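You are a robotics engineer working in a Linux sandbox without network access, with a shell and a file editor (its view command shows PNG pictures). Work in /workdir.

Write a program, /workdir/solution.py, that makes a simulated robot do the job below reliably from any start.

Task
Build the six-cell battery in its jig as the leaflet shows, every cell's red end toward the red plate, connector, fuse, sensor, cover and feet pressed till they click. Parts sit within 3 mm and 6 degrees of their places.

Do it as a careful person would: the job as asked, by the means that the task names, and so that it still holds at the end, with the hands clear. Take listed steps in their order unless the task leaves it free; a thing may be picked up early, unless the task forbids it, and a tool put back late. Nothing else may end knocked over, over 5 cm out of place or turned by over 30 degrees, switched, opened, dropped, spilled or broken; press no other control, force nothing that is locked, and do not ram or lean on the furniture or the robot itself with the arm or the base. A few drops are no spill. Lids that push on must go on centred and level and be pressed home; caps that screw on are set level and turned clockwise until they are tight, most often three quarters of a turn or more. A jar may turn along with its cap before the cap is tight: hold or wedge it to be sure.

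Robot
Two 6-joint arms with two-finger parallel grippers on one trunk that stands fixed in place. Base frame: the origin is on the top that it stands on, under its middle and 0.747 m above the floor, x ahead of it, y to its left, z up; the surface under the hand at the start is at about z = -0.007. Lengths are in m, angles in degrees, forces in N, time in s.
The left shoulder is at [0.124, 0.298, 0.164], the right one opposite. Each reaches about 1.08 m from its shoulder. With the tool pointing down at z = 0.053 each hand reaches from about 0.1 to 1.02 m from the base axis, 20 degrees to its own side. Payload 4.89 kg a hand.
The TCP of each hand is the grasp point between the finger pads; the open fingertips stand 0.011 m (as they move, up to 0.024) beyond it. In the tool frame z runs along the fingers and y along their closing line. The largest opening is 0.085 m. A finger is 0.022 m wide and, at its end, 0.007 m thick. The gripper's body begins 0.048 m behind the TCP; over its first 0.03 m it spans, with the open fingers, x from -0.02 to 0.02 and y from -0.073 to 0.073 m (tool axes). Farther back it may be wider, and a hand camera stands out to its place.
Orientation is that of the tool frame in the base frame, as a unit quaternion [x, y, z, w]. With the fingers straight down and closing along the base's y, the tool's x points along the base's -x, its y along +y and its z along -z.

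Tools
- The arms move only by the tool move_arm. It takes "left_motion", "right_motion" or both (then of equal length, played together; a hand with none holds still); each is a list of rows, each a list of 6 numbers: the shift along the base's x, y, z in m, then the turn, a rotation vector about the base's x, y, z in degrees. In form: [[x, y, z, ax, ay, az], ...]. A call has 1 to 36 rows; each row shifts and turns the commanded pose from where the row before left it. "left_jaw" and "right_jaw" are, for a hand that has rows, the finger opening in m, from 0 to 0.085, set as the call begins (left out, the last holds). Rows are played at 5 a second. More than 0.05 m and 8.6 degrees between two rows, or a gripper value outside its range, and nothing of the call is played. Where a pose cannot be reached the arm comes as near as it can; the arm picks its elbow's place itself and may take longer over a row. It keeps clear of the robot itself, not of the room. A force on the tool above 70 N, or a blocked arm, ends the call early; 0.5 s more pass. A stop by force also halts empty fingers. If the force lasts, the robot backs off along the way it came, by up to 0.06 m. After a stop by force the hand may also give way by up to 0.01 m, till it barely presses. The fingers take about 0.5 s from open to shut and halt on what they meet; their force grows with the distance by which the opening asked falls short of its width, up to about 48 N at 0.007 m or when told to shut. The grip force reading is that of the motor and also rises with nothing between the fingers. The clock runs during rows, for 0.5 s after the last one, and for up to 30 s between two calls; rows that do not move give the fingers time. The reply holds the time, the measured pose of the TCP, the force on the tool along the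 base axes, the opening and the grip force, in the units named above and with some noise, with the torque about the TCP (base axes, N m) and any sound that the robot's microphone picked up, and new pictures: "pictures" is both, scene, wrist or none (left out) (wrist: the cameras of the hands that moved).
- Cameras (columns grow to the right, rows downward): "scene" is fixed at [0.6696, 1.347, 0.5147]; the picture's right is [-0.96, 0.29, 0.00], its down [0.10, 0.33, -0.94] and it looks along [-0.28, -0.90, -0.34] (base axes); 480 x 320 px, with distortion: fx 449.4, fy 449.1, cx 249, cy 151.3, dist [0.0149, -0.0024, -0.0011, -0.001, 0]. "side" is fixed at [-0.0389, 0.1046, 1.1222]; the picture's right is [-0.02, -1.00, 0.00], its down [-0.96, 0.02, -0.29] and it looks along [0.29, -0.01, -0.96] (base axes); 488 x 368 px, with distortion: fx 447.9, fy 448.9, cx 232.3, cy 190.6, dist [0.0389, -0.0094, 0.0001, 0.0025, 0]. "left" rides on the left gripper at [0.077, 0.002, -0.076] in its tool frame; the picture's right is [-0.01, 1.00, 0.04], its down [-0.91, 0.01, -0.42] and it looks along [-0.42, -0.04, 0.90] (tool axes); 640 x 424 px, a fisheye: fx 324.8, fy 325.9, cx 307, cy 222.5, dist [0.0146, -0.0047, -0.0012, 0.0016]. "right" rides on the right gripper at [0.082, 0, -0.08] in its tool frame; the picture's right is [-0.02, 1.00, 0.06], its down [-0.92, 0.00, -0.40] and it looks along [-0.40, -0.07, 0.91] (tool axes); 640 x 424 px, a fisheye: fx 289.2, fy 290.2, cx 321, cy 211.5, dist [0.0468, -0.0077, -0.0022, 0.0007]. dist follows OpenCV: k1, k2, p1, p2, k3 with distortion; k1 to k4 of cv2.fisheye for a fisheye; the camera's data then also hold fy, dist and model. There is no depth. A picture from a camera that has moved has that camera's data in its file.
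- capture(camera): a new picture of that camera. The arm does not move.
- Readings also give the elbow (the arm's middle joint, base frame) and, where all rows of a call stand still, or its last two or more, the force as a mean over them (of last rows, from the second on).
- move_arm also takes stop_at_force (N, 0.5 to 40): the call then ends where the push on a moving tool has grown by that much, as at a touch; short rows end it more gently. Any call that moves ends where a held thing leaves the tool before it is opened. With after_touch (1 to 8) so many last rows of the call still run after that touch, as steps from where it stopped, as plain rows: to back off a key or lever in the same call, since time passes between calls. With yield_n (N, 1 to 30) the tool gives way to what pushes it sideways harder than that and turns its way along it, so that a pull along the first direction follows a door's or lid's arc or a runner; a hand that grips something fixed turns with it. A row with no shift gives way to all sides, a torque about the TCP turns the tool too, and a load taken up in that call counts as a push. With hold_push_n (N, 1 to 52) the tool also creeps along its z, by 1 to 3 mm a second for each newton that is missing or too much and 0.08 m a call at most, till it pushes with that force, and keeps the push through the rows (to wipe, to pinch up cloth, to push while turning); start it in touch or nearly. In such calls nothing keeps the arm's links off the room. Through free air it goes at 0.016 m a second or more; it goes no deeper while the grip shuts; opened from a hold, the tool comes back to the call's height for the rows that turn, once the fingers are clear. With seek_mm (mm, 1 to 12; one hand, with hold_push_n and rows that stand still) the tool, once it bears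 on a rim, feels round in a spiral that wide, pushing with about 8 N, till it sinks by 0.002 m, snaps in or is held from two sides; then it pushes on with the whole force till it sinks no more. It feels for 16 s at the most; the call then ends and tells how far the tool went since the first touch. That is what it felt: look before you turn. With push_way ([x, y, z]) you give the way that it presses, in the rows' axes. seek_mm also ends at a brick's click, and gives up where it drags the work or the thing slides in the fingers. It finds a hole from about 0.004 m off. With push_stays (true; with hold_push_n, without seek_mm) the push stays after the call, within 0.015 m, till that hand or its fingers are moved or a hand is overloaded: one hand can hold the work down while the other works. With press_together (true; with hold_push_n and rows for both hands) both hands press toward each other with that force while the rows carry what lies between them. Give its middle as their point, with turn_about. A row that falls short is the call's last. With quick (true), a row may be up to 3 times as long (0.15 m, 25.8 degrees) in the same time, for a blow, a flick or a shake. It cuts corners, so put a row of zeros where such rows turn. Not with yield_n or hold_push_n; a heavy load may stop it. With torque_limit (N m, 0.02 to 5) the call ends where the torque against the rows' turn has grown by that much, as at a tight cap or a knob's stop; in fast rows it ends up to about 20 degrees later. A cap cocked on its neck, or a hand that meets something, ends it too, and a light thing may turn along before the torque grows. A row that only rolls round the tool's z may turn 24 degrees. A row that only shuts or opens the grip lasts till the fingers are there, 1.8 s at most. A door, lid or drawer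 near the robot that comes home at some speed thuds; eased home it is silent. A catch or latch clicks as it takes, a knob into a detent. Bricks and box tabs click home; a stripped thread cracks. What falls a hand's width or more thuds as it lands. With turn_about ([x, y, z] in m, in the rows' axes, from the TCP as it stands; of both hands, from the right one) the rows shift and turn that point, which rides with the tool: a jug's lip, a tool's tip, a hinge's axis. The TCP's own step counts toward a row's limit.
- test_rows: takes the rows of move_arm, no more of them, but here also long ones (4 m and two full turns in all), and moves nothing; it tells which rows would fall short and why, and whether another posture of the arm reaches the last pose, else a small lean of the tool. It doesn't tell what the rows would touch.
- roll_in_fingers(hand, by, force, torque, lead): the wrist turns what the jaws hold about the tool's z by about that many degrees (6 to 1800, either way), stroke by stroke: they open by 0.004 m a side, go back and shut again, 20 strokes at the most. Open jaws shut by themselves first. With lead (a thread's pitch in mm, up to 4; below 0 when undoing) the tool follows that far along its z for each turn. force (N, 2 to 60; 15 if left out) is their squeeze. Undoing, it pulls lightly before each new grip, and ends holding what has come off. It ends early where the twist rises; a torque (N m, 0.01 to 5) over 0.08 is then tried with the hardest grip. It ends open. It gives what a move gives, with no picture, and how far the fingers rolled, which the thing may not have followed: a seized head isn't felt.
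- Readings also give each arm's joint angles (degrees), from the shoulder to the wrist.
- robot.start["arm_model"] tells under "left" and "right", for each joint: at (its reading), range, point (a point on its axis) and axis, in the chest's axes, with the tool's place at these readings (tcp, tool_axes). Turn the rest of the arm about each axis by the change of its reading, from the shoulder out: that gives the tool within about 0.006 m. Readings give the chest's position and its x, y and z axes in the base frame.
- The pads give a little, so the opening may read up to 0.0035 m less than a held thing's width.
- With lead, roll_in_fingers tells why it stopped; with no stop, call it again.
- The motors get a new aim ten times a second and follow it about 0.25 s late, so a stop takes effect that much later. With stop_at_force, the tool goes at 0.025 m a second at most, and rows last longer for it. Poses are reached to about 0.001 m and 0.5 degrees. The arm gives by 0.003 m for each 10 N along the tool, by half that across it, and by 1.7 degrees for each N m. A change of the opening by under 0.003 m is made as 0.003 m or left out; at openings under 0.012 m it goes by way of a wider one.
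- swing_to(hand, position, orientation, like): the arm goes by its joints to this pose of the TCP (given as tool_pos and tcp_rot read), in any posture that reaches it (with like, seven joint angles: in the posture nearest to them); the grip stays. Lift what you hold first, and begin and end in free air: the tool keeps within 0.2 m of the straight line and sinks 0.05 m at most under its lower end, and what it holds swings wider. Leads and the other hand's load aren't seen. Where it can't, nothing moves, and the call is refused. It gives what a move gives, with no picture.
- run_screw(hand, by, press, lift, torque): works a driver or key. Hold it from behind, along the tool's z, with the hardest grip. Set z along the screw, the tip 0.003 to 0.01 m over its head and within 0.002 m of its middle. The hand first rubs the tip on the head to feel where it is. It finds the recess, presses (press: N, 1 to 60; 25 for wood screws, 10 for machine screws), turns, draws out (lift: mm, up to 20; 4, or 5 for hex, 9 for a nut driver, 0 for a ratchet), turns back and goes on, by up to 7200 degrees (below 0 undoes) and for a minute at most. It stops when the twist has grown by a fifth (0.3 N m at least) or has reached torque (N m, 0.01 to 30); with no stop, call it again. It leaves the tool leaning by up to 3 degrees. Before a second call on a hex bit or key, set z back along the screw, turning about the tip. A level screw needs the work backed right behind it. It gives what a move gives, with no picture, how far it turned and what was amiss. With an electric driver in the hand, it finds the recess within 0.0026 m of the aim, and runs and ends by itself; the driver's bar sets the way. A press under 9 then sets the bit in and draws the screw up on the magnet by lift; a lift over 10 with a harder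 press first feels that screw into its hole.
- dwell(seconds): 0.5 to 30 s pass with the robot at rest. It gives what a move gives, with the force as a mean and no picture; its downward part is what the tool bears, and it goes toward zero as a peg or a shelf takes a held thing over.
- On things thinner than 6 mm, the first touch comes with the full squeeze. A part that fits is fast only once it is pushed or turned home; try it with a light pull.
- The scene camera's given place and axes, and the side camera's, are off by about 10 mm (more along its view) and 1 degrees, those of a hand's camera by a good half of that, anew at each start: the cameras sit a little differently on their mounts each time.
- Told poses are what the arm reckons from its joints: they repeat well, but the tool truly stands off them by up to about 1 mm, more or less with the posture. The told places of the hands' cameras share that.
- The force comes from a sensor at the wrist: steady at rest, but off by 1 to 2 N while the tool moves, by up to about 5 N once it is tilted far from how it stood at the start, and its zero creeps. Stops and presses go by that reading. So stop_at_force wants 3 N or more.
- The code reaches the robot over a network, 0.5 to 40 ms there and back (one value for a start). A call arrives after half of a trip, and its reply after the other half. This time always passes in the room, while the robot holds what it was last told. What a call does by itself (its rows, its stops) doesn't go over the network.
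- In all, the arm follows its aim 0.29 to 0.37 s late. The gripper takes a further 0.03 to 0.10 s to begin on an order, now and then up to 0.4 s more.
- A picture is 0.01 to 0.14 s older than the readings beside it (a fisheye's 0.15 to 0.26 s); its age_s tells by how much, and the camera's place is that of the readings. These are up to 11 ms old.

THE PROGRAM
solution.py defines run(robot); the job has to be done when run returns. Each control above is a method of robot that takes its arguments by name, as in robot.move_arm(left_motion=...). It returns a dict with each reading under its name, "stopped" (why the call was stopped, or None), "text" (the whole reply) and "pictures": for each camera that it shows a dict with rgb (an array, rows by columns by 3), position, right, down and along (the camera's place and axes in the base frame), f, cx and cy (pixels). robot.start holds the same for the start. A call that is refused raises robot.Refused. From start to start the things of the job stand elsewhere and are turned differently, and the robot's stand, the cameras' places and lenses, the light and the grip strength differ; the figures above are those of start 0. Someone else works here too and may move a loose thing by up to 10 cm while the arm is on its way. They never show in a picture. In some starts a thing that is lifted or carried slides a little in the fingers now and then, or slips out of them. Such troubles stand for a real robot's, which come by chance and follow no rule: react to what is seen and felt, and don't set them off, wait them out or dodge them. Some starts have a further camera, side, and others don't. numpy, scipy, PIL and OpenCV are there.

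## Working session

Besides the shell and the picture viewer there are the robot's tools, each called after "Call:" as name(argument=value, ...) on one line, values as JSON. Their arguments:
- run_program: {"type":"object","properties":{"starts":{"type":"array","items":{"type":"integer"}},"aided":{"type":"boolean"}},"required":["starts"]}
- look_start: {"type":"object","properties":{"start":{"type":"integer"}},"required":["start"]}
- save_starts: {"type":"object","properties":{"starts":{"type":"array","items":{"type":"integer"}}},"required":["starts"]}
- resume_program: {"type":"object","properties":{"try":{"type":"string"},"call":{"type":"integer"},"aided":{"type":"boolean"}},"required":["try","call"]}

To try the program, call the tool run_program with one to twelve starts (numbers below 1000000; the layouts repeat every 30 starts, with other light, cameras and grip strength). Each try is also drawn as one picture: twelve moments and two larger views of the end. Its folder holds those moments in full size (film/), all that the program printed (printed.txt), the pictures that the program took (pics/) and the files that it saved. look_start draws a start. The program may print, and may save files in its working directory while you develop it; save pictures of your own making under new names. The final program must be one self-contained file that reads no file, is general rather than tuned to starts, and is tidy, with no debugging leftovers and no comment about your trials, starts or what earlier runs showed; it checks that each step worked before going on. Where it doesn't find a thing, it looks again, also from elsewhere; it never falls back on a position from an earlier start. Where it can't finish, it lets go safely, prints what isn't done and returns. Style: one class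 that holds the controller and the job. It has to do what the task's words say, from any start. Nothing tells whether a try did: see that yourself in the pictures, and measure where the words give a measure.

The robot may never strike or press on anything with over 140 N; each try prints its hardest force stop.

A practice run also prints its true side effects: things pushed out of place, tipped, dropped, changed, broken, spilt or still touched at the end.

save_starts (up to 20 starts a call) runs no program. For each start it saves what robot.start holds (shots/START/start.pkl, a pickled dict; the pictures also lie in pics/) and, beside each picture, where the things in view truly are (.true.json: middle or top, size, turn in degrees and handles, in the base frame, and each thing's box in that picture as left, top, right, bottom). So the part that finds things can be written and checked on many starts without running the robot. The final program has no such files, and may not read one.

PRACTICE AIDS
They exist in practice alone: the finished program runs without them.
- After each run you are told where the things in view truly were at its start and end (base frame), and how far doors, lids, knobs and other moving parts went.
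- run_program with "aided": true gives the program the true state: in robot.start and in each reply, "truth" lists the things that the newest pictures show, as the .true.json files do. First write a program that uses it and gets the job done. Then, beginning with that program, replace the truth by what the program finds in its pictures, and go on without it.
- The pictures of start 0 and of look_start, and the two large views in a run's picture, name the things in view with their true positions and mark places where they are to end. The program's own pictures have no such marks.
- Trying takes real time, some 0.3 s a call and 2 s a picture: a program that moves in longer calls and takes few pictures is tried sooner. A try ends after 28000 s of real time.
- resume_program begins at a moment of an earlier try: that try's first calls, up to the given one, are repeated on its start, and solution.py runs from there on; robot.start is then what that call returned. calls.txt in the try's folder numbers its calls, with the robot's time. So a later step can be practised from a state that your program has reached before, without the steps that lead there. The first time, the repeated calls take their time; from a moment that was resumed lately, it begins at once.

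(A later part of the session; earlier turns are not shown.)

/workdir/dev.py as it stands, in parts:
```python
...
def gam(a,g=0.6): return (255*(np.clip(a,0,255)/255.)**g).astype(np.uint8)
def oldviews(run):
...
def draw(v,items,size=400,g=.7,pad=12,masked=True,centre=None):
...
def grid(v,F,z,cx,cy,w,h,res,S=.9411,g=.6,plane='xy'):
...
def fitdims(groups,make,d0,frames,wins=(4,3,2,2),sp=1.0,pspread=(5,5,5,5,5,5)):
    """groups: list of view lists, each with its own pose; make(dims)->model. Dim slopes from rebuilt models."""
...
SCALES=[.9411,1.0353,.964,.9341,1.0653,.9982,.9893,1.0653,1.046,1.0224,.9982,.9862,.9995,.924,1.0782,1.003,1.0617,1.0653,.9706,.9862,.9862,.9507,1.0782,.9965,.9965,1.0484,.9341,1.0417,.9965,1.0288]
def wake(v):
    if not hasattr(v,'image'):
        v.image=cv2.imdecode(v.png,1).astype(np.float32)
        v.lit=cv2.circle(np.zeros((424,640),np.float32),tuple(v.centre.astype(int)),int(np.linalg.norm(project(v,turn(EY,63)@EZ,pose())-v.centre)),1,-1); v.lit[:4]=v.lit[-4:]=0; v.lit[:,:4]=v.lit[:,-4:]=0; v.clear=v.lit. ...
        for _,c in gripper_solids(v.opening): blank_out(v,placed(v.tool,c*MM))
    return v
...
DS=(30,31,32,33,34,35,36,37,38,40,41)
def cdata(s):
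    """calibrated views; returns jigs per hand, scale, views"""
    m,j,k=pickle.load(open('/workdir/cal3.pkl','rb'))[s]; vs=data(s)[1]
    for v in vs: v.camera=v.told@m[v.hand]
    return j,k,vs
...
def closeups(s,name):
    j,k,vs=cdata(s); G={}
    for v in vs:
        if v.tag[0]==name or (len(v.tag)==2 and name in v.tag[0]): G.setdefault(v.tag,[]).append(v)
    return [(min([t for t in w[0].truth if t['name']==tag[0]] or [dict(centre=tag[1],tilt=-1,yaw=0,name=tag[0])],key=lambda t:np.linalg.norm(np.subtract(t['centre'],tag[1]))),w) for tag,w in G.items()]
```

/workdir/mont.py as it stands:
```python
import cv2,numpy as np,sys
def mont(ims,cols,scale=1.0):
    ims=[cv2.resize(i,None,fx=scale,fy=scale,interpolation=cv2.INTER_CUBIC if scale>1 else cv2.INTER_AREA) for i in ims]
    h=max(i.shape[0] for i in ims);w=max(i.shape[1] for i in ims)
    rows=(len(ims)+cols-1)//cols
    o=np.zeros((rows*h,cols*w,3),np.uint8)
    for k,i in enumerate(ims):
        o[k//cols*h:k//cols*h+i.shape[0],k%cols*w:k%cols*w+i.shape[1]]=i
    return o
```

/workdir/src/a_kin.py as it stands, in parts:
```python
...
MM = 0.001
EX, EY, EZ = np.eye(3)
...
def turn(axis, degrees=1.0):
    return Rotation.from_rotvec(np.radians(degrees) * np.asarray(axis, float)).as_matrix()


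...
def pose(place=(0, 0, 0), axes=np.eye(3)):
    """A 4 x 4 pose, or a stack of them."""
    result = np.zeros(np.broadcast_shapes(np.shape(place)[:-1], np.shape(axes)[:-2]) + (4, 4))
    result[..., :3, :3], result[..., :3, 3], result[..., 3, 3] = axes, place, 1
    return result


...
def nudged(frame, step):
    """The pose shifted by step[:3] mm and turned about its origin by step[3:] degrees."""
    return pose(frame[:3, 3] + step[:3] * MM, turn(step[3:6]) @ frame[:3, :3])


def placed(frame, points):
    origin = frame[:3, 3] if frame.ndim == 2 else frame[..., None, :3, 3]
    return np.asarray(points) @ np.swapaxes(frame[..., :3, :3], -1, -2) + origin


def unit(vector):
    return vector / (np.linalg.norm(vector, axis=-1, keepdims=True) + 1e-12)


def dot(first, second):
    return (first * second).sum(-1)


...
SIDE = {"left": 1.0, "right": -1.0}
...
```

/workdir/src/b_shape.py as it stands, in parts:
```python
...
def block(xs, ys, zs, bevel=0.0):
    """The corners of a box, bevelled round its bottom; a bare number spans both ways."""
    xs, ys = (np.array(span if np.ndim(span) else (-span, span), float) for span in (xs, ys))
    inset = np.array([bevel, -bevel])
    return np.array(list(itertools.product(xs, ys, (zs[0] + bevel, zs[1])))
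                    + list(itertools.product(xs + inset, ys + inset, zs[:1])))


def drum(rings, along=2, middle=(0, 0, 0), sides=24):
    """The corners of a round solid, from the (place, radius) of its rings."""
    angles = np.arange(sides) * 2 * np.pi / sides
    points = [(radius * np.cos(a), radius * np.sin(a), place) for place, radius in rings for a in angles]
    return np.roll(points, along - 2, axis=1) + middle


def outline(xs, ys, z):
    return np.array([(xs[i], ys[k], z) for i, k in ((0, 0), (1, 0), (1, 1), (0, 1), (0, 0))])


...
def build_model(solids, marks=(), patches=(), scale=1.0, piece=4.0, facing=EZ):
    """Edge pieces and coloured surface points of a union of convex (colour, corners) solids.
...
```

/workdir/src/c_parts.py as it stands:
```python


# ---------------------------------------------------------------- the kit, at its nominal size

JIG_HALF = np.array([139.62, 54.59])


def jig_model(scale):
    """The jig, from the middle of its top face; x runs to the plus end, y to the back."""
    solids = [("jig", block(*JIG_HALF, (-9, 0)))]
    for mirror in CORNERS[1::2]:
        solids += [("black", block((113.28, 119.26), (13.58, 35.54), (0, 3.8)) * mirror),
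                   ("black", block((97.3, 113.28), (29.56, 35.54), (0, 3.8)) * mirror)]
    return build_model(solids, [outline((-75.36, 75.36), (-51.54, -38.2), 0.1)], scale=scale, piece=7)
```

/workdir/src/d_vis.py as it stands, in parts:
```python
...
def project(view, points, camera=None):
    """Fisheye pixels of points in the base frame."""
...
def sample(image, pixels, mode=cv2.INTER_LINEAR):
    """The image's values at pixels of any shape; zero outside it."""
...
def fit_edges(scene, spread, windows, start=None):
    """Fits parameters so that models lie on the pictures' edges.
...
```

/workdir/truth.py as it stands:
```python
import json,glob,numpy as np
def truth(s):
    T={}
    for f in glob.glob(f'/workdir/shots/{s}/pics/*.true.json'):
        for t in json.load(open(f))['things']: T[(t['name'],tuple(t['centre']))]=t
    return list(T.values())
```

View /workdir/v/a.png

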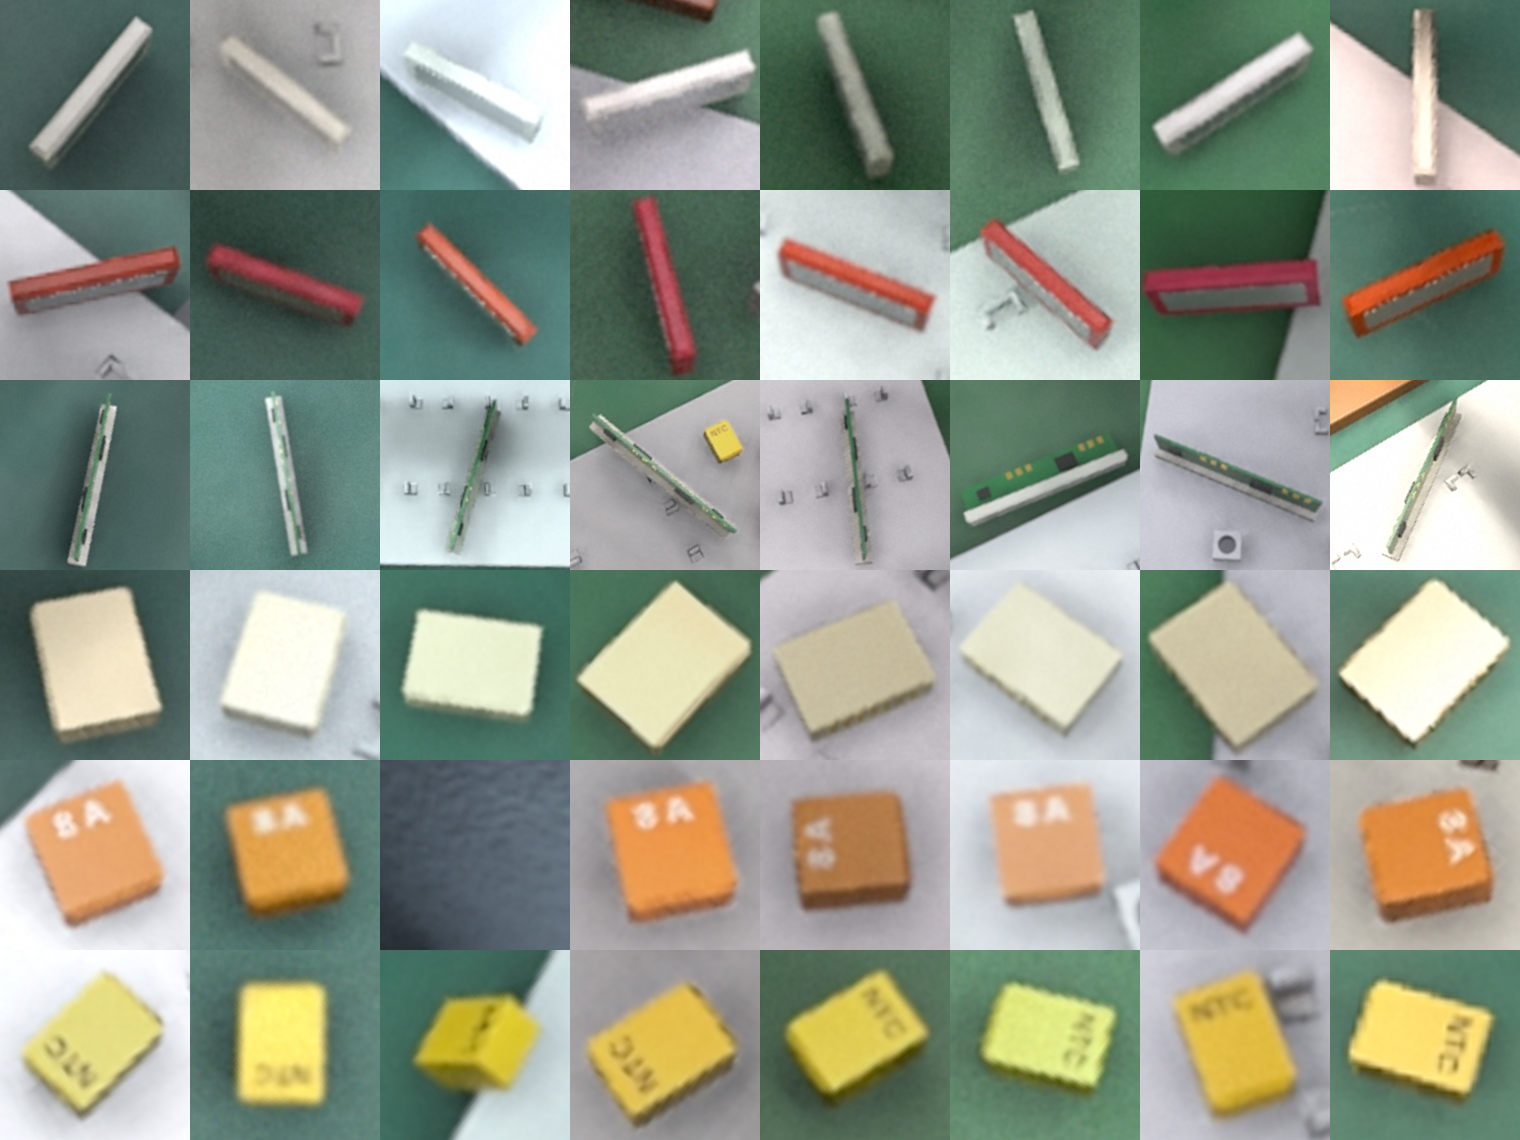

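```bash
cd /workdir && cat >> dev.py <<'E'
def scaled(frame,k): return frame*[k,k,k,1]
def groups(name,axes,ok=lambda t:True,starts=DS):
    G=[];F=[]
    for s in starts:
        for t,w in closeups(s,name):
            if len(w)==2 and ok(t): G.append([wake(v) for v in w]); F.append(scaled(pose(t['centre'],turn(EZ,t['yaw'])@axes),SCALES[s%30]))
    return G,F
def prefit(G,F,m,wins=(6,4,3,2),rot=1.,alts=(np.eye(3),)):
    out=[];S=[]
    for w,f in zip(G,F):
        r=[(fit_edges(lambda p:[(v,v.camera,m,nudged(f@pose(axes=a),p),(),True) for v in w],[2,2,2,rot,rot,2],wins),a) for a in alts]
        (p,s),a=max(r,key=lambda x:x[0][1].mean()); out.append(nudged(f@pose(axes=a),p)); S.append(s.mean())
    return out,np.array(S)
E
cat > g5.py <<'E'
from dev import *
ims=[]
for s in DS:
    j,k,vs=cdata(s); T=vs[0].truth
    z=[t['centre'][2]*1000-SCALES[s%30]*{'cell':9.1,'plate':8.5}[t['name'].split()[1]] for t in T if t['name'].split()[1] in('cell','plate') and t['tilt']==0]; z=np.array(z)
    tz=z[z<z.min()+1.5].mean(); tr=z[(z>tz+4.5)&(z<tz+7.5)].mean()
    print(s,'%.3f'%SCALES[s%30],'jig %.2f tray %.2f'%(np.mean([f[2,3] for f in j.values()])*1000-tz,tr-tz),end='; ')
print()
G,F=groups('us plate',turn(EZ,90),lambda t:t['tilt']==0)
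mk=lambda d:build_model([('a',block(d[0],d[1],(-d[2],d[2]))),('b',block(d[3],d[1]+.05,(d[4],d[5])))],piece=3)
d0=[20,2.5,8.5,17,-5,5]; F,S=prefit(G,F,mk(d0),(3,2),.1); d,F=fitdims(G,mk,d0,F,(2,2,1.5),pspread=(2,2,2,.1,.1,2)); ims+=[draw(G[i][0],[(mk(d),F[i])],300) for i in (1,3,5,11,13)]
G,F=groups('board',np.eye(3),lambda t:t['tilt']==0); G2,F2=groups('board',np.eye(3),lambda t:t['tilt']>60)
mk=lambda d:build_model([('a',block(d[0],d[1],(-9,d[2]),d[5])),('b',block(d[3],d[4],(d[2]-.5,9)))],piece=4)
d0=[40,3.95,-5,40,.8,.8]; F,S=prefit(G,F,mk(d0),(3,2),.1); F2,S=prefit(G2,F2,mk(d0),rot=5,alts=(turn(EX,103),turn(EX,-103))); G=G2+G; F=F2+F; d,F=fitdims(G,mk,d0,F,(2,2,1.5),sp=[1,1,1,1,1,.01],pspread=(2,2,2,.1,.1,2)); ims+=[draw(G[i][0],[(mk(d),F[i])],300) for i in range(5)]
print([np.degrees(np.arccos(unit(f[:3,2])[2])) for f in F2])
for name,d0 in (('connector',[14,3.95,10.5]),('fuse',[8,3.95,8.75]),('sensor',[6,3.95,8.75])):
    G,F=groups(name,np.eye(3),lambda t:t['tilt']==90)
    mk=lambda d:build_model([('a',block(d[0],d[1],(-d[2],d[2])))],piece=2.5)
    F,S=prefit(G,F,mk(d0),rot=.1,alts=(turn(EX,90),)); print(S); d,F=fitdims(G,mk,d0,F,(2,2,1.5),pspread=(2,2,2,.1,.1,2)); ims+=[draw(G[i][0],[(mk(d),F[i])],300) for i in (6,)]
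G,F=groups('cell',np.eye(3),lambda t:t['tilt']==0)
mk=lambda d:build_model([('a',drum([(-d[0],d[1]),(d[2],d[1])],0)),('b',drum([(d[2],d[1]),(d[0],d[1])],0))],piece=4)
d0=[32.5,9.1,18]; F,S=prefit(G,F,mk(d0),(3,2),.1); d,F=fitdims(G,mk,d0,F,(3,2,2,1.5),pspread=(2,2,2,.1,.1,2)); ims+=[draw(G[i][0],[(mk(d),F[i])],300) for i in (1,12)]
cv2.imwrite('v/a.png',mont(ims,5))
E
python g5.py
```

```text
30 0.941 jig 10.04 tray 6.06; 31 1.035 jig 10.84 tray 6.24; 32 0.964 jig 9.64 tray 6.00; 33 0.934 jig 9.67 tray 6.42; 34 1.065 jig 9.37 tray 6.06; 35 0.998 jig 10.54 tray 6.00; 36 0.989 jig 10.33 tray 6.11; 37 1.065 jig 10.50 tray 6.62; 38 1.046 jig 9.79 tray 5.90; 40 0.998 jig 9.03 tray 5.80; 41 0.986 jig 10.63 tray 6.18; 
mad 0.41163578878964296 dims [20.09  2.51  7.39 17.19 -3.87  6.98]
mad 0.4520855432818654 dims [40.22  4.09 -6.84 39.2   0.8   0.8 ]
[np.float64(97.14243993507128)]
[0.79 0.77 0.69 0.76 0.69 0.72 0.68 0.59 0.71 0.8  0.76]
mad 0.3966666097006991 dims [14.19  3.55 10.41]
[0.76 0.72 0.74 0.42 0.81 0.84 0.74 0.85 0.76]
mad 0.376330887450386 dims [8.08 3.49 8.63]
[0.74 0.88 0.76 0.71 0.64 0.79 0.7  0.72 0.66 0.71]
mad 0.37711250580498057 dims [6.14 3.31 8.6 ]
mad 0.351893230707149 dims [32.02  9.17 18.26]
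```

View /workdir/v/a.png

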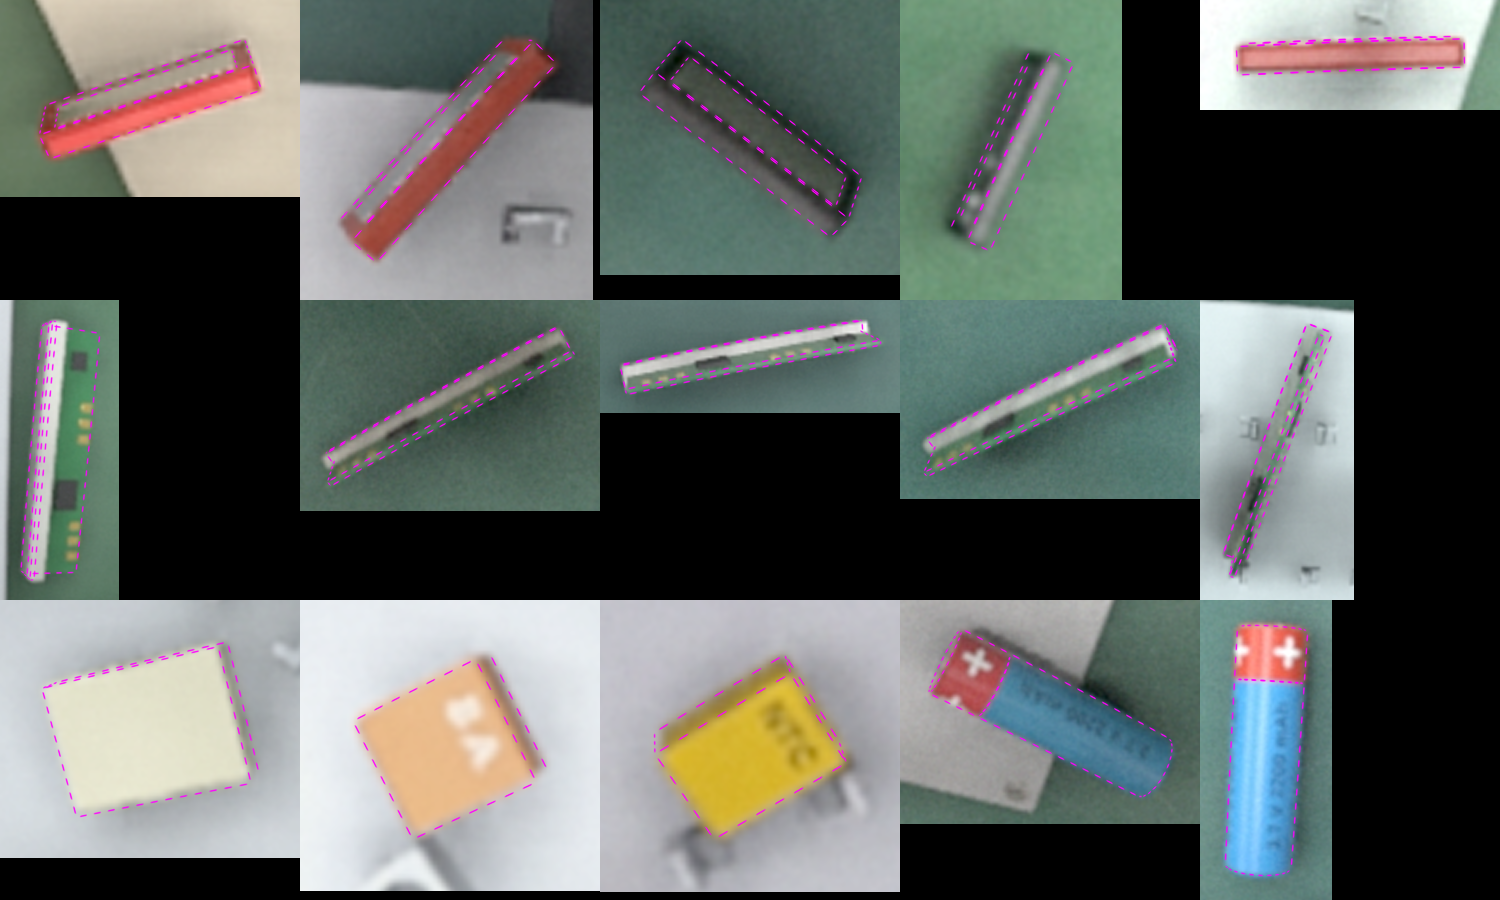

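```bash
cd /workdir && cat > g6.py <<'E'
from dev import *
G,F=groups('shell',np.eye(3),lambda t:t['tilt']<=2)
def mk(d):
    X,Y,top,xi,yi,w0,w1,r0,r1,rt,dv=d[:11]; z0=-9.5; fl=-7.5; e=d[11:21]; py0,py1,pt,rl=d[21:25]
    sol=[block(X,Y,(z0,fl)),block(X,(-Y,-yi),(z0,top)),block(X,(yi,Y),(z0,top)),block((xi,X),Y,(z0,top)),block((-X,-xi),Y,(z0,top)),block(xi+1,(w0,w1),(fl-1,top))]
    sol+=[block((c-rl,c+rl),(r0,r1),(fl-1,rt)) for c in (-71.3,0,71.3)]
    sol+=[block(e[2*k:2*k+2],(w1-1,yi+1),(fl-1,dv)) for k in range(5)]
    sol+=[block((xi,X),(py0,py1),(z0,pt))*[s,1,1] for s in (1,-1)]
    return build_model([('g',c) for c in sol],piece=5)
d0=[112.6,29,1.5,109.6,26,15,17.5,-6.7,-4.2,-1.5,1,-87.1,-83.6,-2.6,4.1,33,40,57,64,77,80.5,18,26,9.5,32]
F,S=prefit(G,F,mk(d0),(4,3,2),2); print(S); d,F=fitdims(G,mk,d0,F,(2,2,2,1.5)); m=mk(d)
ims=[grid(G[i][k],F[i],1.5,0,0,250,70,.3,1,.55) for i,k in ((1,0),(3,1))]
pr=build_model([('a',block((30,115),30,(-9,9)))]); 
a=mont([draw(G[i][k],[(m,F[i])],415,centre=(pr,F[i]),g=.55,pad=4) for i,k in ((1,0),(3,1),(5,0),(2,1))],4)
G,F=groups('cover',np.eye(3),lambda t:t['tilt']<=2)
def mk(d): return build_model([('k',block(d[0],d[1],(-d[2],d[2])))],[outline((-d[3],d[3]),(d[4],d[5]),d[2]+.05)],piece=6)
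d0=[112.5,29.05,6.1,58,-23,13]; F,S=prefit(G,F,mk(d0),(6,4,3,2),2); print(S); d,F=fitdims(G,mk,d0,F,(5,4,3,2,1.5),sp=3); m=mk(d)
ims+=[grid(G[i][k],F[i],d[2],0,0,250,70,.3,1,.5) for i,k in ((1,0),(3,1))]
b=mont(ims,2); o=np.zeros((b.shape[0]+a.shape[0],b.shape[1],3),np.uint8); o[:b.shape[0]]=b; o[b.shape[0]:,:a.shape[1]]=a
cv2.imwrite('v/a.png',o)
E
python g6.py
```

```text
[0.73 0.74 0.8  0.73 0.73 0.73 0.76 0.72 0.76 0.72]
mad 0.32057040800640496 dims [112.4   28.95   1.33 109.45  26.04  15.13  17.18  -6.62  -4.41   0.01   0.27 -87.6  -84.27  -3.15   3.44  32.64  39.59  56.46  63.69  76.42  79.91  17.91  25.98   6.55
  32.89]
[0.66 0.64 0.61 0.7  0.64]
mad 0.17722259077396052 dims [112.34  28.85   6.36  60.18 -24.22  12.07]
```

View /workdir/v/a.png

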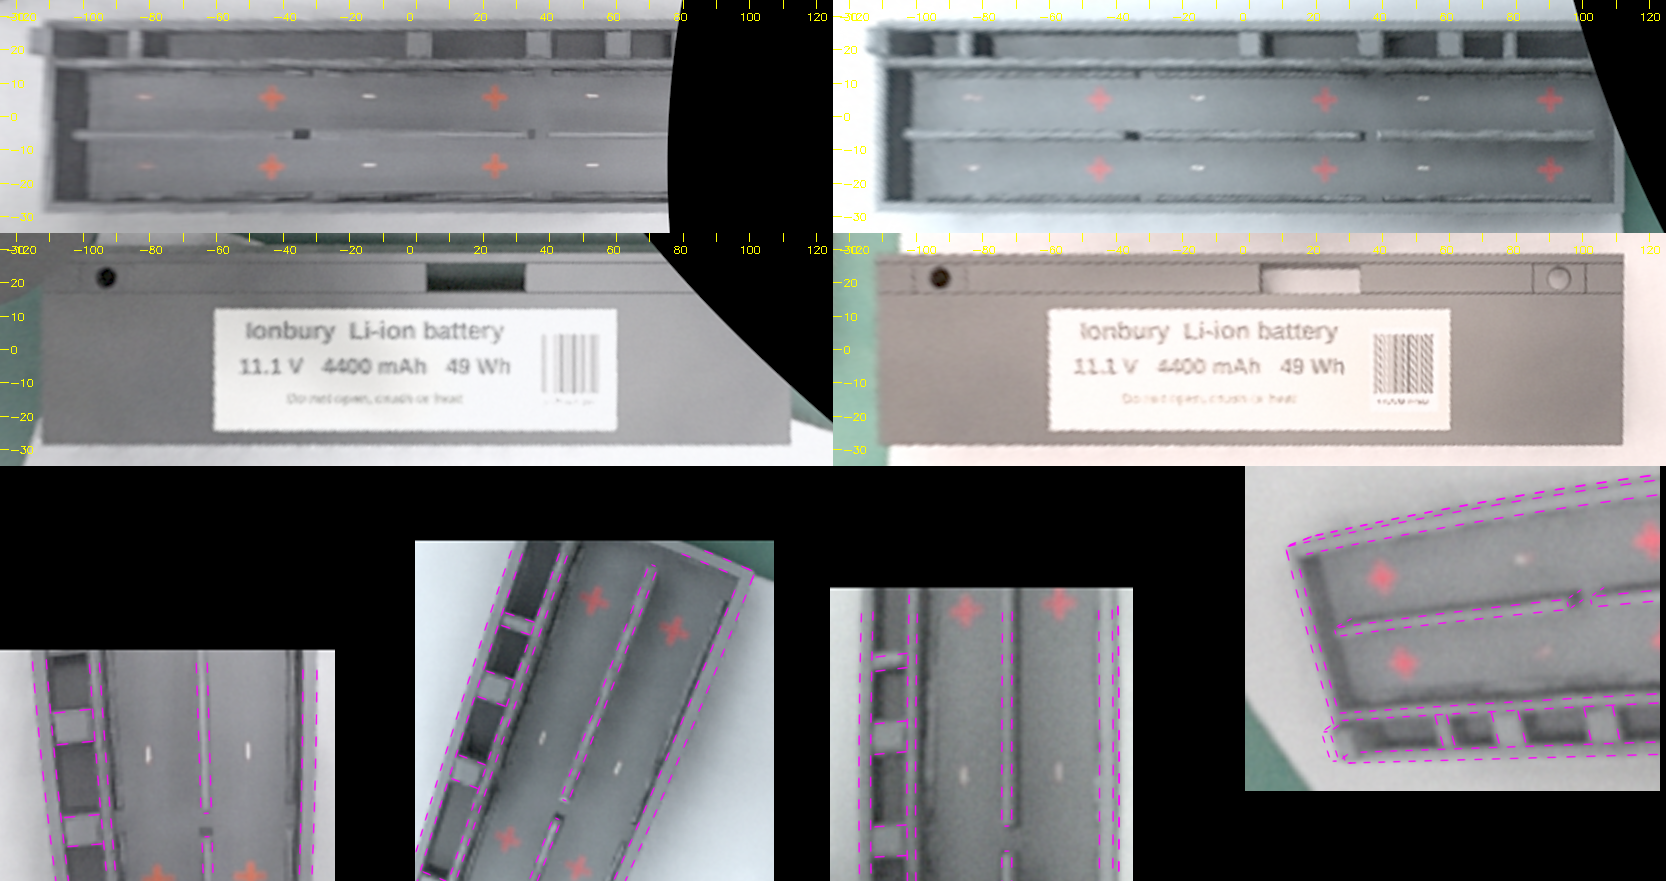

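```bash
cd /workdir
cat > g7.py <<'E'
from dev import *
def mosaic(vs,J,xs,ys,z,power=30):
    X,Y=np.meshgrid(xs,ys); acc=0;W=1e-30
    for v in vs:
        P=placed(J[v.hand],np.stack([X,Y,0*X+z],-1)); uv=project(wake(v),P); d=P-v.camera[:3,3]
        w=(-unit(d)[...,2])**power*sample(v.clear,uv)/dot(d,d)**2; acc=acc+w[...,None]*sample(v.image,uv); W=W+w
    return acc/W[...,None]
TR=build_model([('w',block(100,100,(-6,0)))],piece=5); A={1:[],-1:[]}; LF=[]
for s in DS:
    j,k,vs=cdata(s); k=SCALES[s%30]; print(s,'%.3f'%k,end=' ')
    for h in SIDE:
        w=[wake(v) for v in vs if v.hand==h and (v.tag=='survey' or v.tag[0]=='tray')]
        f=lambda p:j[h]@nudged(pose((-.311*SIDE[h],.037,-.004)),np.r_[p[:2],0,0,0,p[2]])*[1.35*k+p[3]/100,1.32*k+p[4]/100,1,1]
        p,sp=fit_edges(lambda p:[(v,v.camera,TR,f(p),(),True) for v in w],[10,10,2,10,10],(25,15,8,4,2))
        print('| %.1f %.1f yaw %.2f half/s %.1f %.1f sup %.2f'%(-311*SIDE[h]+p[0],37+p[1],p[2],135+p[3]/k,132+p[4]/k,sp.max()),end=' ')
        a=mosaic(w,{h:f(p)},np.linspace(-.1,.1,560),np.linspace(.1,-.1,560),.002,6).mean(2); A[SIDE[h]].append(a/(cv2.medianBlur(a.astype(np.uint8),31)+1.))
    print()
    LF.append(mosaic([v for v in vs if v.tag=='survey'],j,np.arange(-.75,.75,.003),np.arange(.55,-.35,-.003),-.01)[:,:,::-1].astype(np.uint8))
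cv2.imwrite('v/a.png',np.hstack([np.clip((np.median(A[k],0)-.6)*500,0,255) for k in (1,-1)]))
cv2.imwrite('v/b.png',mont(LF[:9],3))
E
python g7.py
```

```text
30 0.941 | -315.1 35.1 yaw 0.01 half/s 148.6 138.0 sup 0.95 | 315.1 34.9 yaw -0.01 half/s 139.8 129.8 sup 0.90 
31 1.035 | -314.8 35.4 yaw 0.00 half/s 134.7 125.0 sup 0.77 | 315.1 34.6 yaw -0.01 half/s 139.7 129.6 sup 0.91 
32 0.964 | -314.9 35.4 yaw -0.04 half/s 145.0 134.6 sup 0.91 | 315.1 35.1 yaw 0.01 half/s 140.0 130.1 sup 0.96 
33 0.934 | -314.7 35.5 yaw -0.12 half/s 149.8 139.1 sup 0.85 | 315.0 35.0 yaw -0.02 half/s 139.4 129.4 sup 0.91 
34 1.065 | -315.1 34.9 yaw -0.01 half/s 130.2 121.2 sup 0.88 | 316.0 34.5 yaw -0.09 half/s 140.1 130.1 sup 0.91 
35 0.998 | -314.9 32.9 yaw 0.01 half/s 139.8 127.8 sup 0.80 | 314.6 35.3 yaw 0.15 half/s 139.2 129.7 sup 0.86 
36 0.989 | -314.9 34.4 yaw 0.04 half/s 140.4 130.4 sup 0.90 | 313.4 35.3 yaw -0.04 half/s 139.4 129.9 sup 0.92 
37 1.065 | -314.7 35.2 yaw -0.02 half/s 130.3 121.1 sup 0.84 | 314.9 34.8 yaw -0.02 half/s 139.3 129.4 sup 0.86 
38 1.046 | -314.8 35.0 yaw -0.02 half/s 133.0 123.5 sup 0.91 | 315.4 35.0 yaw -0.05 half/s 139.9 129.8 sup 0.95 
40 0.998 | -315.2 34.8 yaw 0.09 half/s 139.5 129.6 sup 0.94 | 315.2 39.9 yaw 0.06 half/s 139.5 125.0 sup 0.92 
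41 0.986 | -314.8 35.4 yaw -0.04 half/s 141.6 131.3 sup 0.82 | 315.4 35.5 yaw 0.03 half/s 139.3 129.4 sup 0.92 [ WARN:0@11.879] global loadsave.cpp:1063 imwrite_ Unsupported depth image for selected encoder is fallbacked to CV_8U.
```

View /workdir/v/a.png

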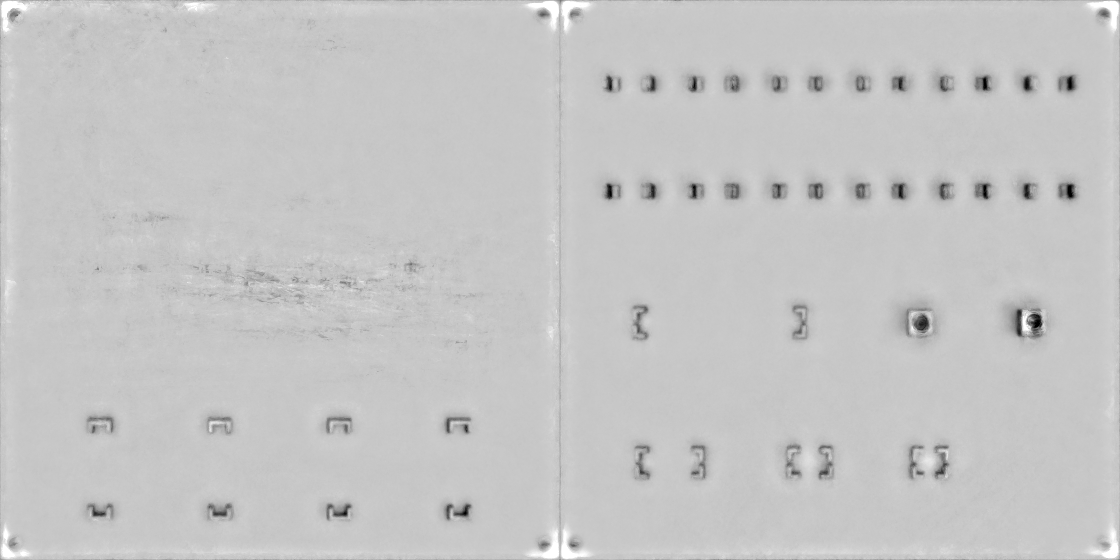

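View /workdir/v/b.png

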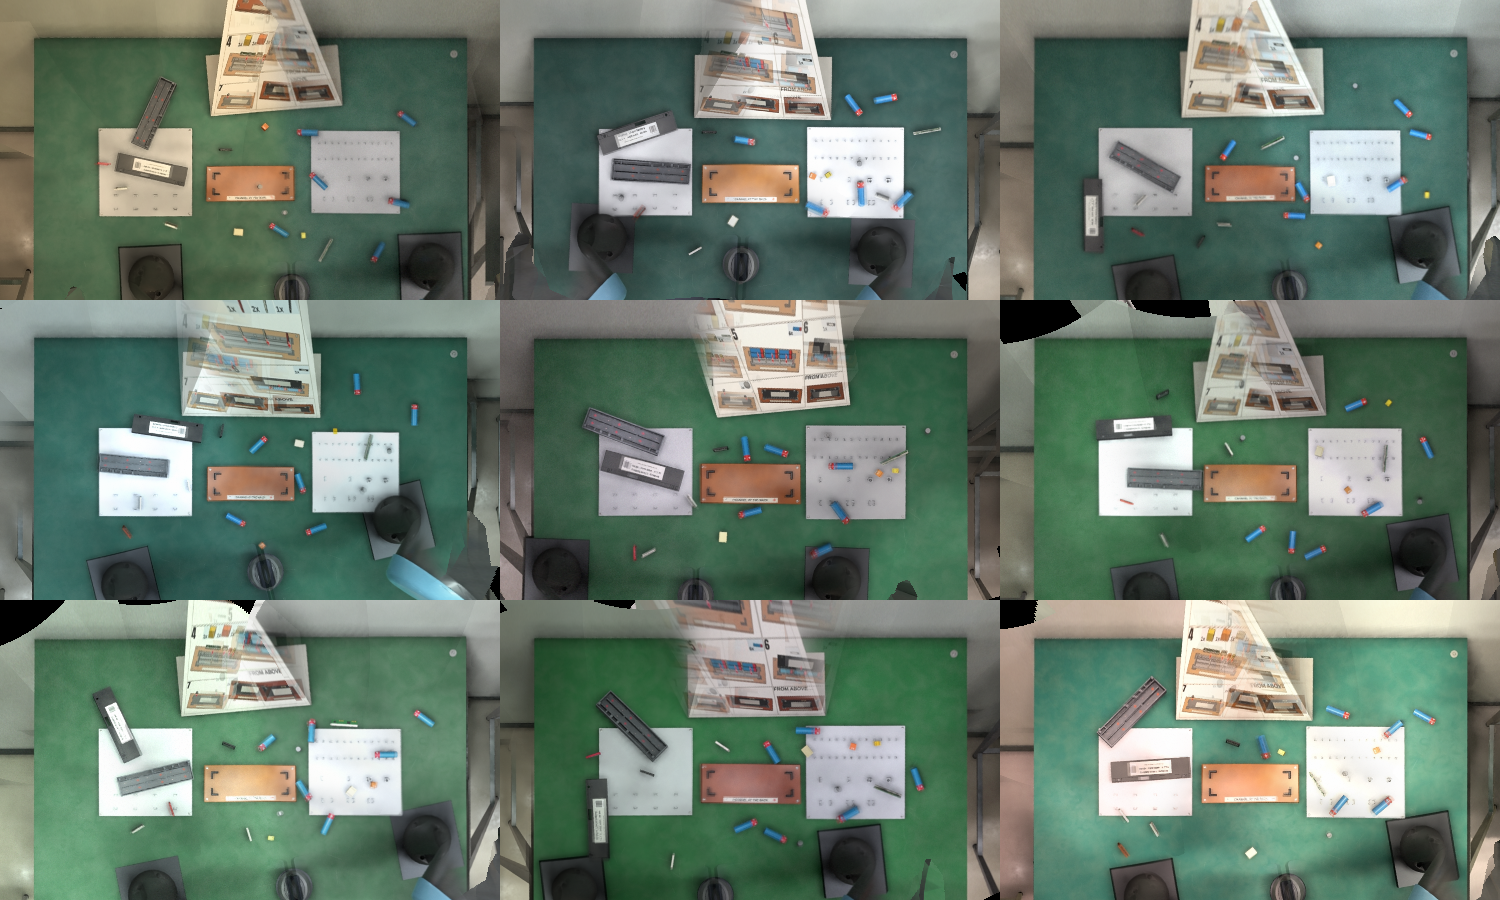

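```bash
cd /workdir
cat >> dev.py <<'E'
def mosaic(vs,J,xs,ys,z,power=30):
    X,Y=np.meshgrid(xs,ys); acc=0;W=1e-30
    for v in vs:
        P=placed(J[v.hand],np.stack([X,Y,0*X+z],-1)); uv=project(wake(v),P); d=P-v.camera[:3,3]
        w=np.abs(unit(d)[...,2])**power*sample(v.clear,uv)/dot(d,d)**2; acc=acc+w[...,None]*sample(v.image,uv); W=W+w
    return acc/W[...,None]
E
cat > g8.py <<'E'
from dev import *
import copy
L=build_model([('w',block(100,(0,100),(-.1,0)))],piece=3); ims=[]
for s,(x,y,yaw) in zip(DS,((80,218,4.5),(38,193,0),(8,205,1.5),(5,202,0),(100,218,5),(35,196,2.5),(-12,217,4.5),(20,200,.5),(-18,192,0))):
    j,k,vs=cdata(s); w=[wake(v) for v in vs if v.tag in('survey','leaflet')]
    f=lambda p,h:j[h]@pose(((x+p[0])*MM,(y+p[1])*MM,-.008),turn(EZ,yaw+p[2])@turn(EX,55+p[3]))*[2.02+p[4]/100,2.9+p[5]/100,1,1]
    best=[]
    for l0 in (-10,0,10):
        p,sp=fit_edges(lambda p:[(v,v.camera,L,f(p,v.hand),(),True) for v in w],[10,10,2,10,10,30],(25,15,15,8,8,4,2),[0,0,0,l0,0,0]); best.append((sp.sum(),p))
    sc,p=max(best,key=lambda b:b[0]); print(s,'lean %.1f half %.0f len %.0f'%(55+p[3],202+p[4],290+p[5]),sc)
    v=max([v for v in w],key=lambda v:np.sum(sample(v.clear,project(v,placed(f(p,v.hand),[[x,y,0] for x in(-.09,-.06,-.03,0) for y in (.035,.05)]))))*abs(dot(unit(v.camera[:3,3]-placed(f(p,v.hand),[-.05,.04,0])),f(p,v.hand)[:3,2]))/np.linalg.norm(v.camera[:3,3]-placed(f(p,v.hand),[-.05,.04,0]))**2)
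    ims.append(mosaic([v],{h:f(p,h) for h in SIDE},np.linspace(-.1,.1,480),np.linspace(.09,.025,220),0,0)[:,:,::-1].astype(np.uint8))
cv2.imwrite('v/a.png',mont(ims,3))
E
python g8.py
```

```text
30 lean 60.8 half 199 len 279 6.6708767931634485
31 lean 60.6 half 206 len 271 7.089377651241627
32 lean 60.9 half 215 len 302 5.715492709959709
33 lean 61.0 half 208 len 300 5.771825444883708
34 lean 60.2 half 200 len 292 6.292871292712933
35 lean 60.6 half 196 len 281 6.4917822426175675
36 lean 61.1 half 197 len 283 5.747948781009855
37 lean 60.4 half 206 len 296 6.7077391853373705
38 lean 60.7 half 205 len 288 6.675353098258716
```

View /workdir/v/a.png

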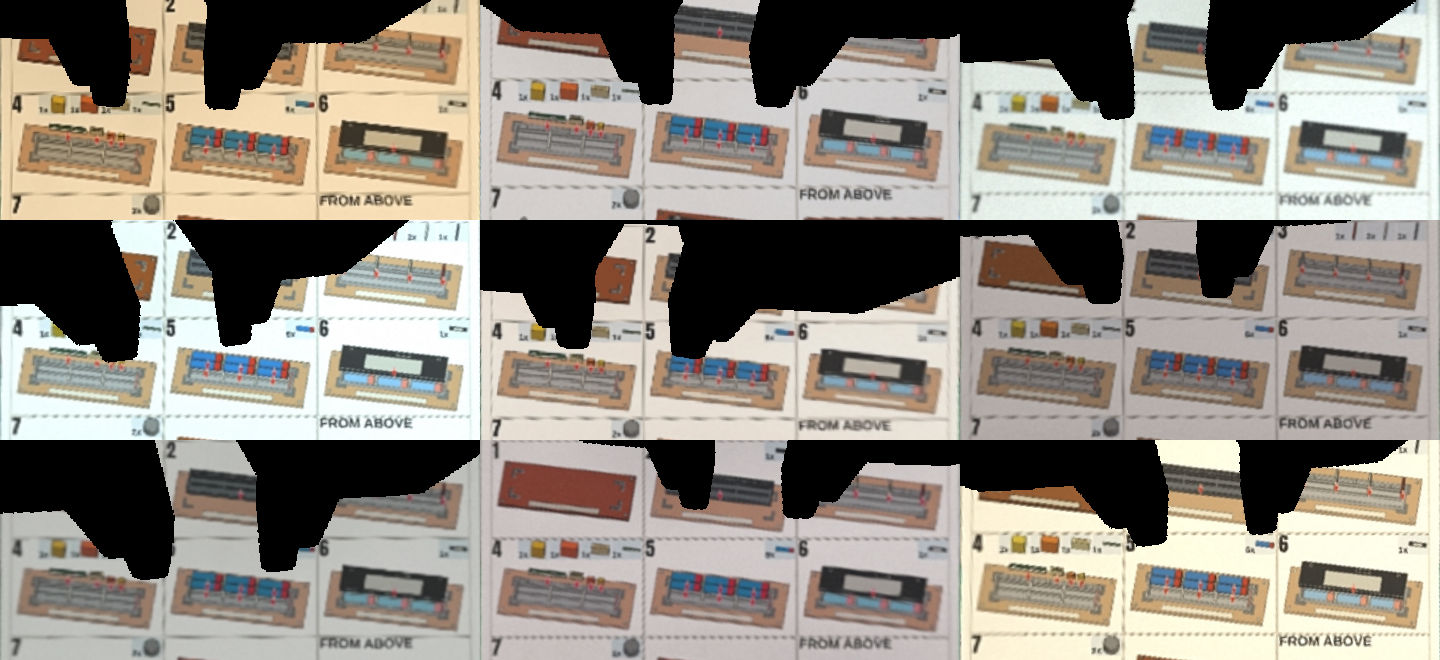

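```bash
cd /workdir && cat > g9.py <<'E'
from dev import *
def mk(d):
    sol=[('t',block(139.7,129.7,(-6,0)))]
    sol+=[('r',block(d[0],d[1],(0,d[2]))+[d[3]*(k-2.5)+s*d[4],y,0]) for k in range(6) for s in (1,-1) for y in d[5:7]]
    sol+=[('r',block(d[7],d[7],(0,d[8]))+[x,d[11],0]) for x in d[9:11]]
    sol+=[('r',block(d[12],d[13],(0,d[14]))+[x,d[11],0]) for x in d[15:17]]+[('r',block(d[12],d[13],(0,d[14]))+[x,d[17],0]) for x in d[18:24]]
    return build_model(sol,piece=5)
d0=[2.5,2.5,4,41.7,9.45,91,41,6,8,40.3,96,-19.7,3.2,7,3,-99.5,-19.5,-84.5,-98.5,-70.5,-23,-6.5,38.5,51.5]
G=[];F=[]
for s in (30,32,34,35,37,41):
    j,k,vs=cdata(s); f=scaled(j['right']@pose((.315,.035,-.004)),SCALES[s%30])
    G.append([wake(v) for v in vs if v.hand=='right' and np.linalg.norm((v.camera-f)[:3,3])<.23]); F.append(f)
F,S=prefit(G,F,mk(d0),(4,3,2),.1); d,F=fitdims(G,mk,d0,F,(2,2,2,1.5)); m=mk(d); ims=[]
for c in ((40,-20),(-63,41),(-15,-84),(96,-20)):
    pr=build_model([('a',block(14,9,(0,8))+[*c,0])]); p=placed(F[2],np.r_[c,0]*MM)
    v=min([v for v in G[2] if sample(v.clear,project(v,placed(F[2],pr.corners))).min()>0],key=lambda v:unit(v.camera[:3,3]-p)[2]+3*np.linalg.norm(v.camera[:3,3]-p)); ims.append(draw(v,[(m,F[2])],300,centre=(pr,F[2]),g=1.3,pad=4))
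v=oldviews('004_start0')
for i in (0,1): ims.append(cv2.resize(gam(v[i].image[105:205,270:370,::-1][::-1,::-1],.7),(300,300),interpolation=cv2.INTER_CUBIC))
for i in (4,5): ims.append(cv2.resize(gam(v[i].image[95:215,260:380,::-1][::-1,::-1],.9),(300,300),interpolation=cv2.INTER_CUBIC))
cv2.imwrite('v/a.png',mont(ims,4))
print([(s,t['name'],t['tilt']) for s in range(30) for t in truth(s) if ('plate' in t['name'] or 'board' in t['name'] or 'foot' in t['name']) and t['tilt']>20])
E
python g9.py
```

```text
mad 0.5508924388552993 dims [   2.65    3.01    4.98   41.78    8.99   91.08   41.04    5.83    7.72   40.02   95.11  -20.07    3.25    7.3     2.67 -100.28  -19.95  -84.97  -99.27  -70.94  -23.17
   -6.99   38.82   51.1 ]
[(4, 'protection board', 100), (6, 'protection board', 100), (12, 'protection board', 79), (13, 'link plate', 94), (14, 'plus plate', 113), (17, 'minus plate', 90), (18, 'link plate', 96), (19, 'link plate', 95), (24, 'link plate', 90), (26, 'protection board', 100)]
```

View /workdir/v/a.png

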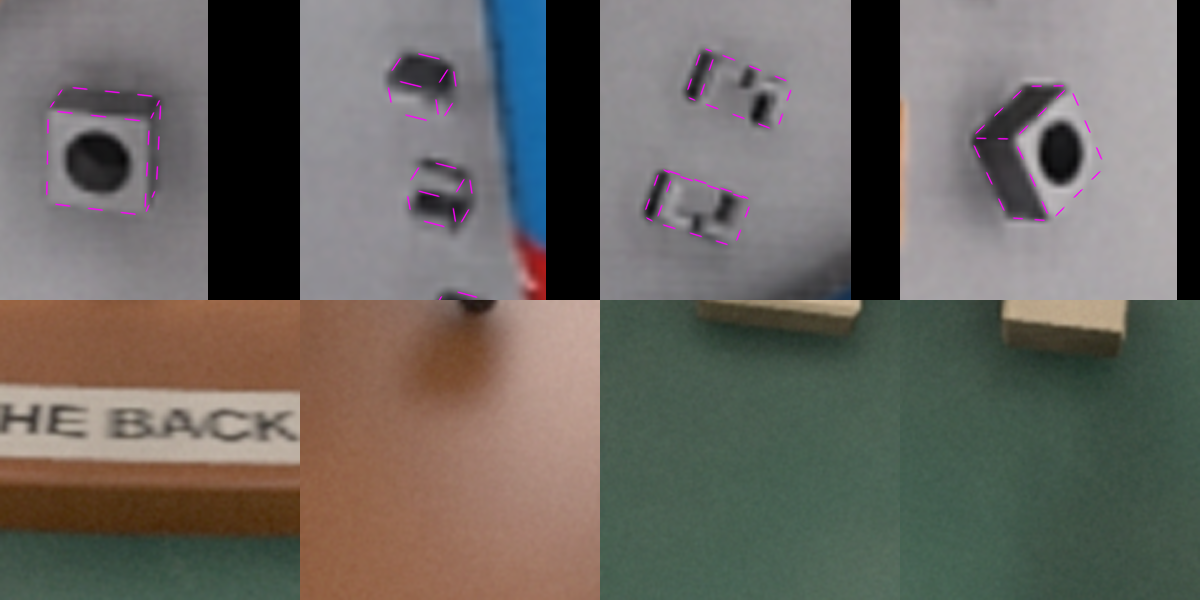

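```bash
cd /workdir && cat > t1.py <<'E'
from dev import *
v=oldviews('004_start0'); ims=[]
for i in (0,1,2,3,4,6,7,8,10,11): 
    r=50 if i<10 else 75
    ims.append(cv2.resize(gam(v[i].image[211-r:211+r,321-r:321+r,::-1][::-1,::-1],.7),(260,260),interpolation=cv2.INTER_CUBIC))
cv2.imwrite('v/a.png',mont(ims,5))
E
python t1.py
```

```text
(no output)
```

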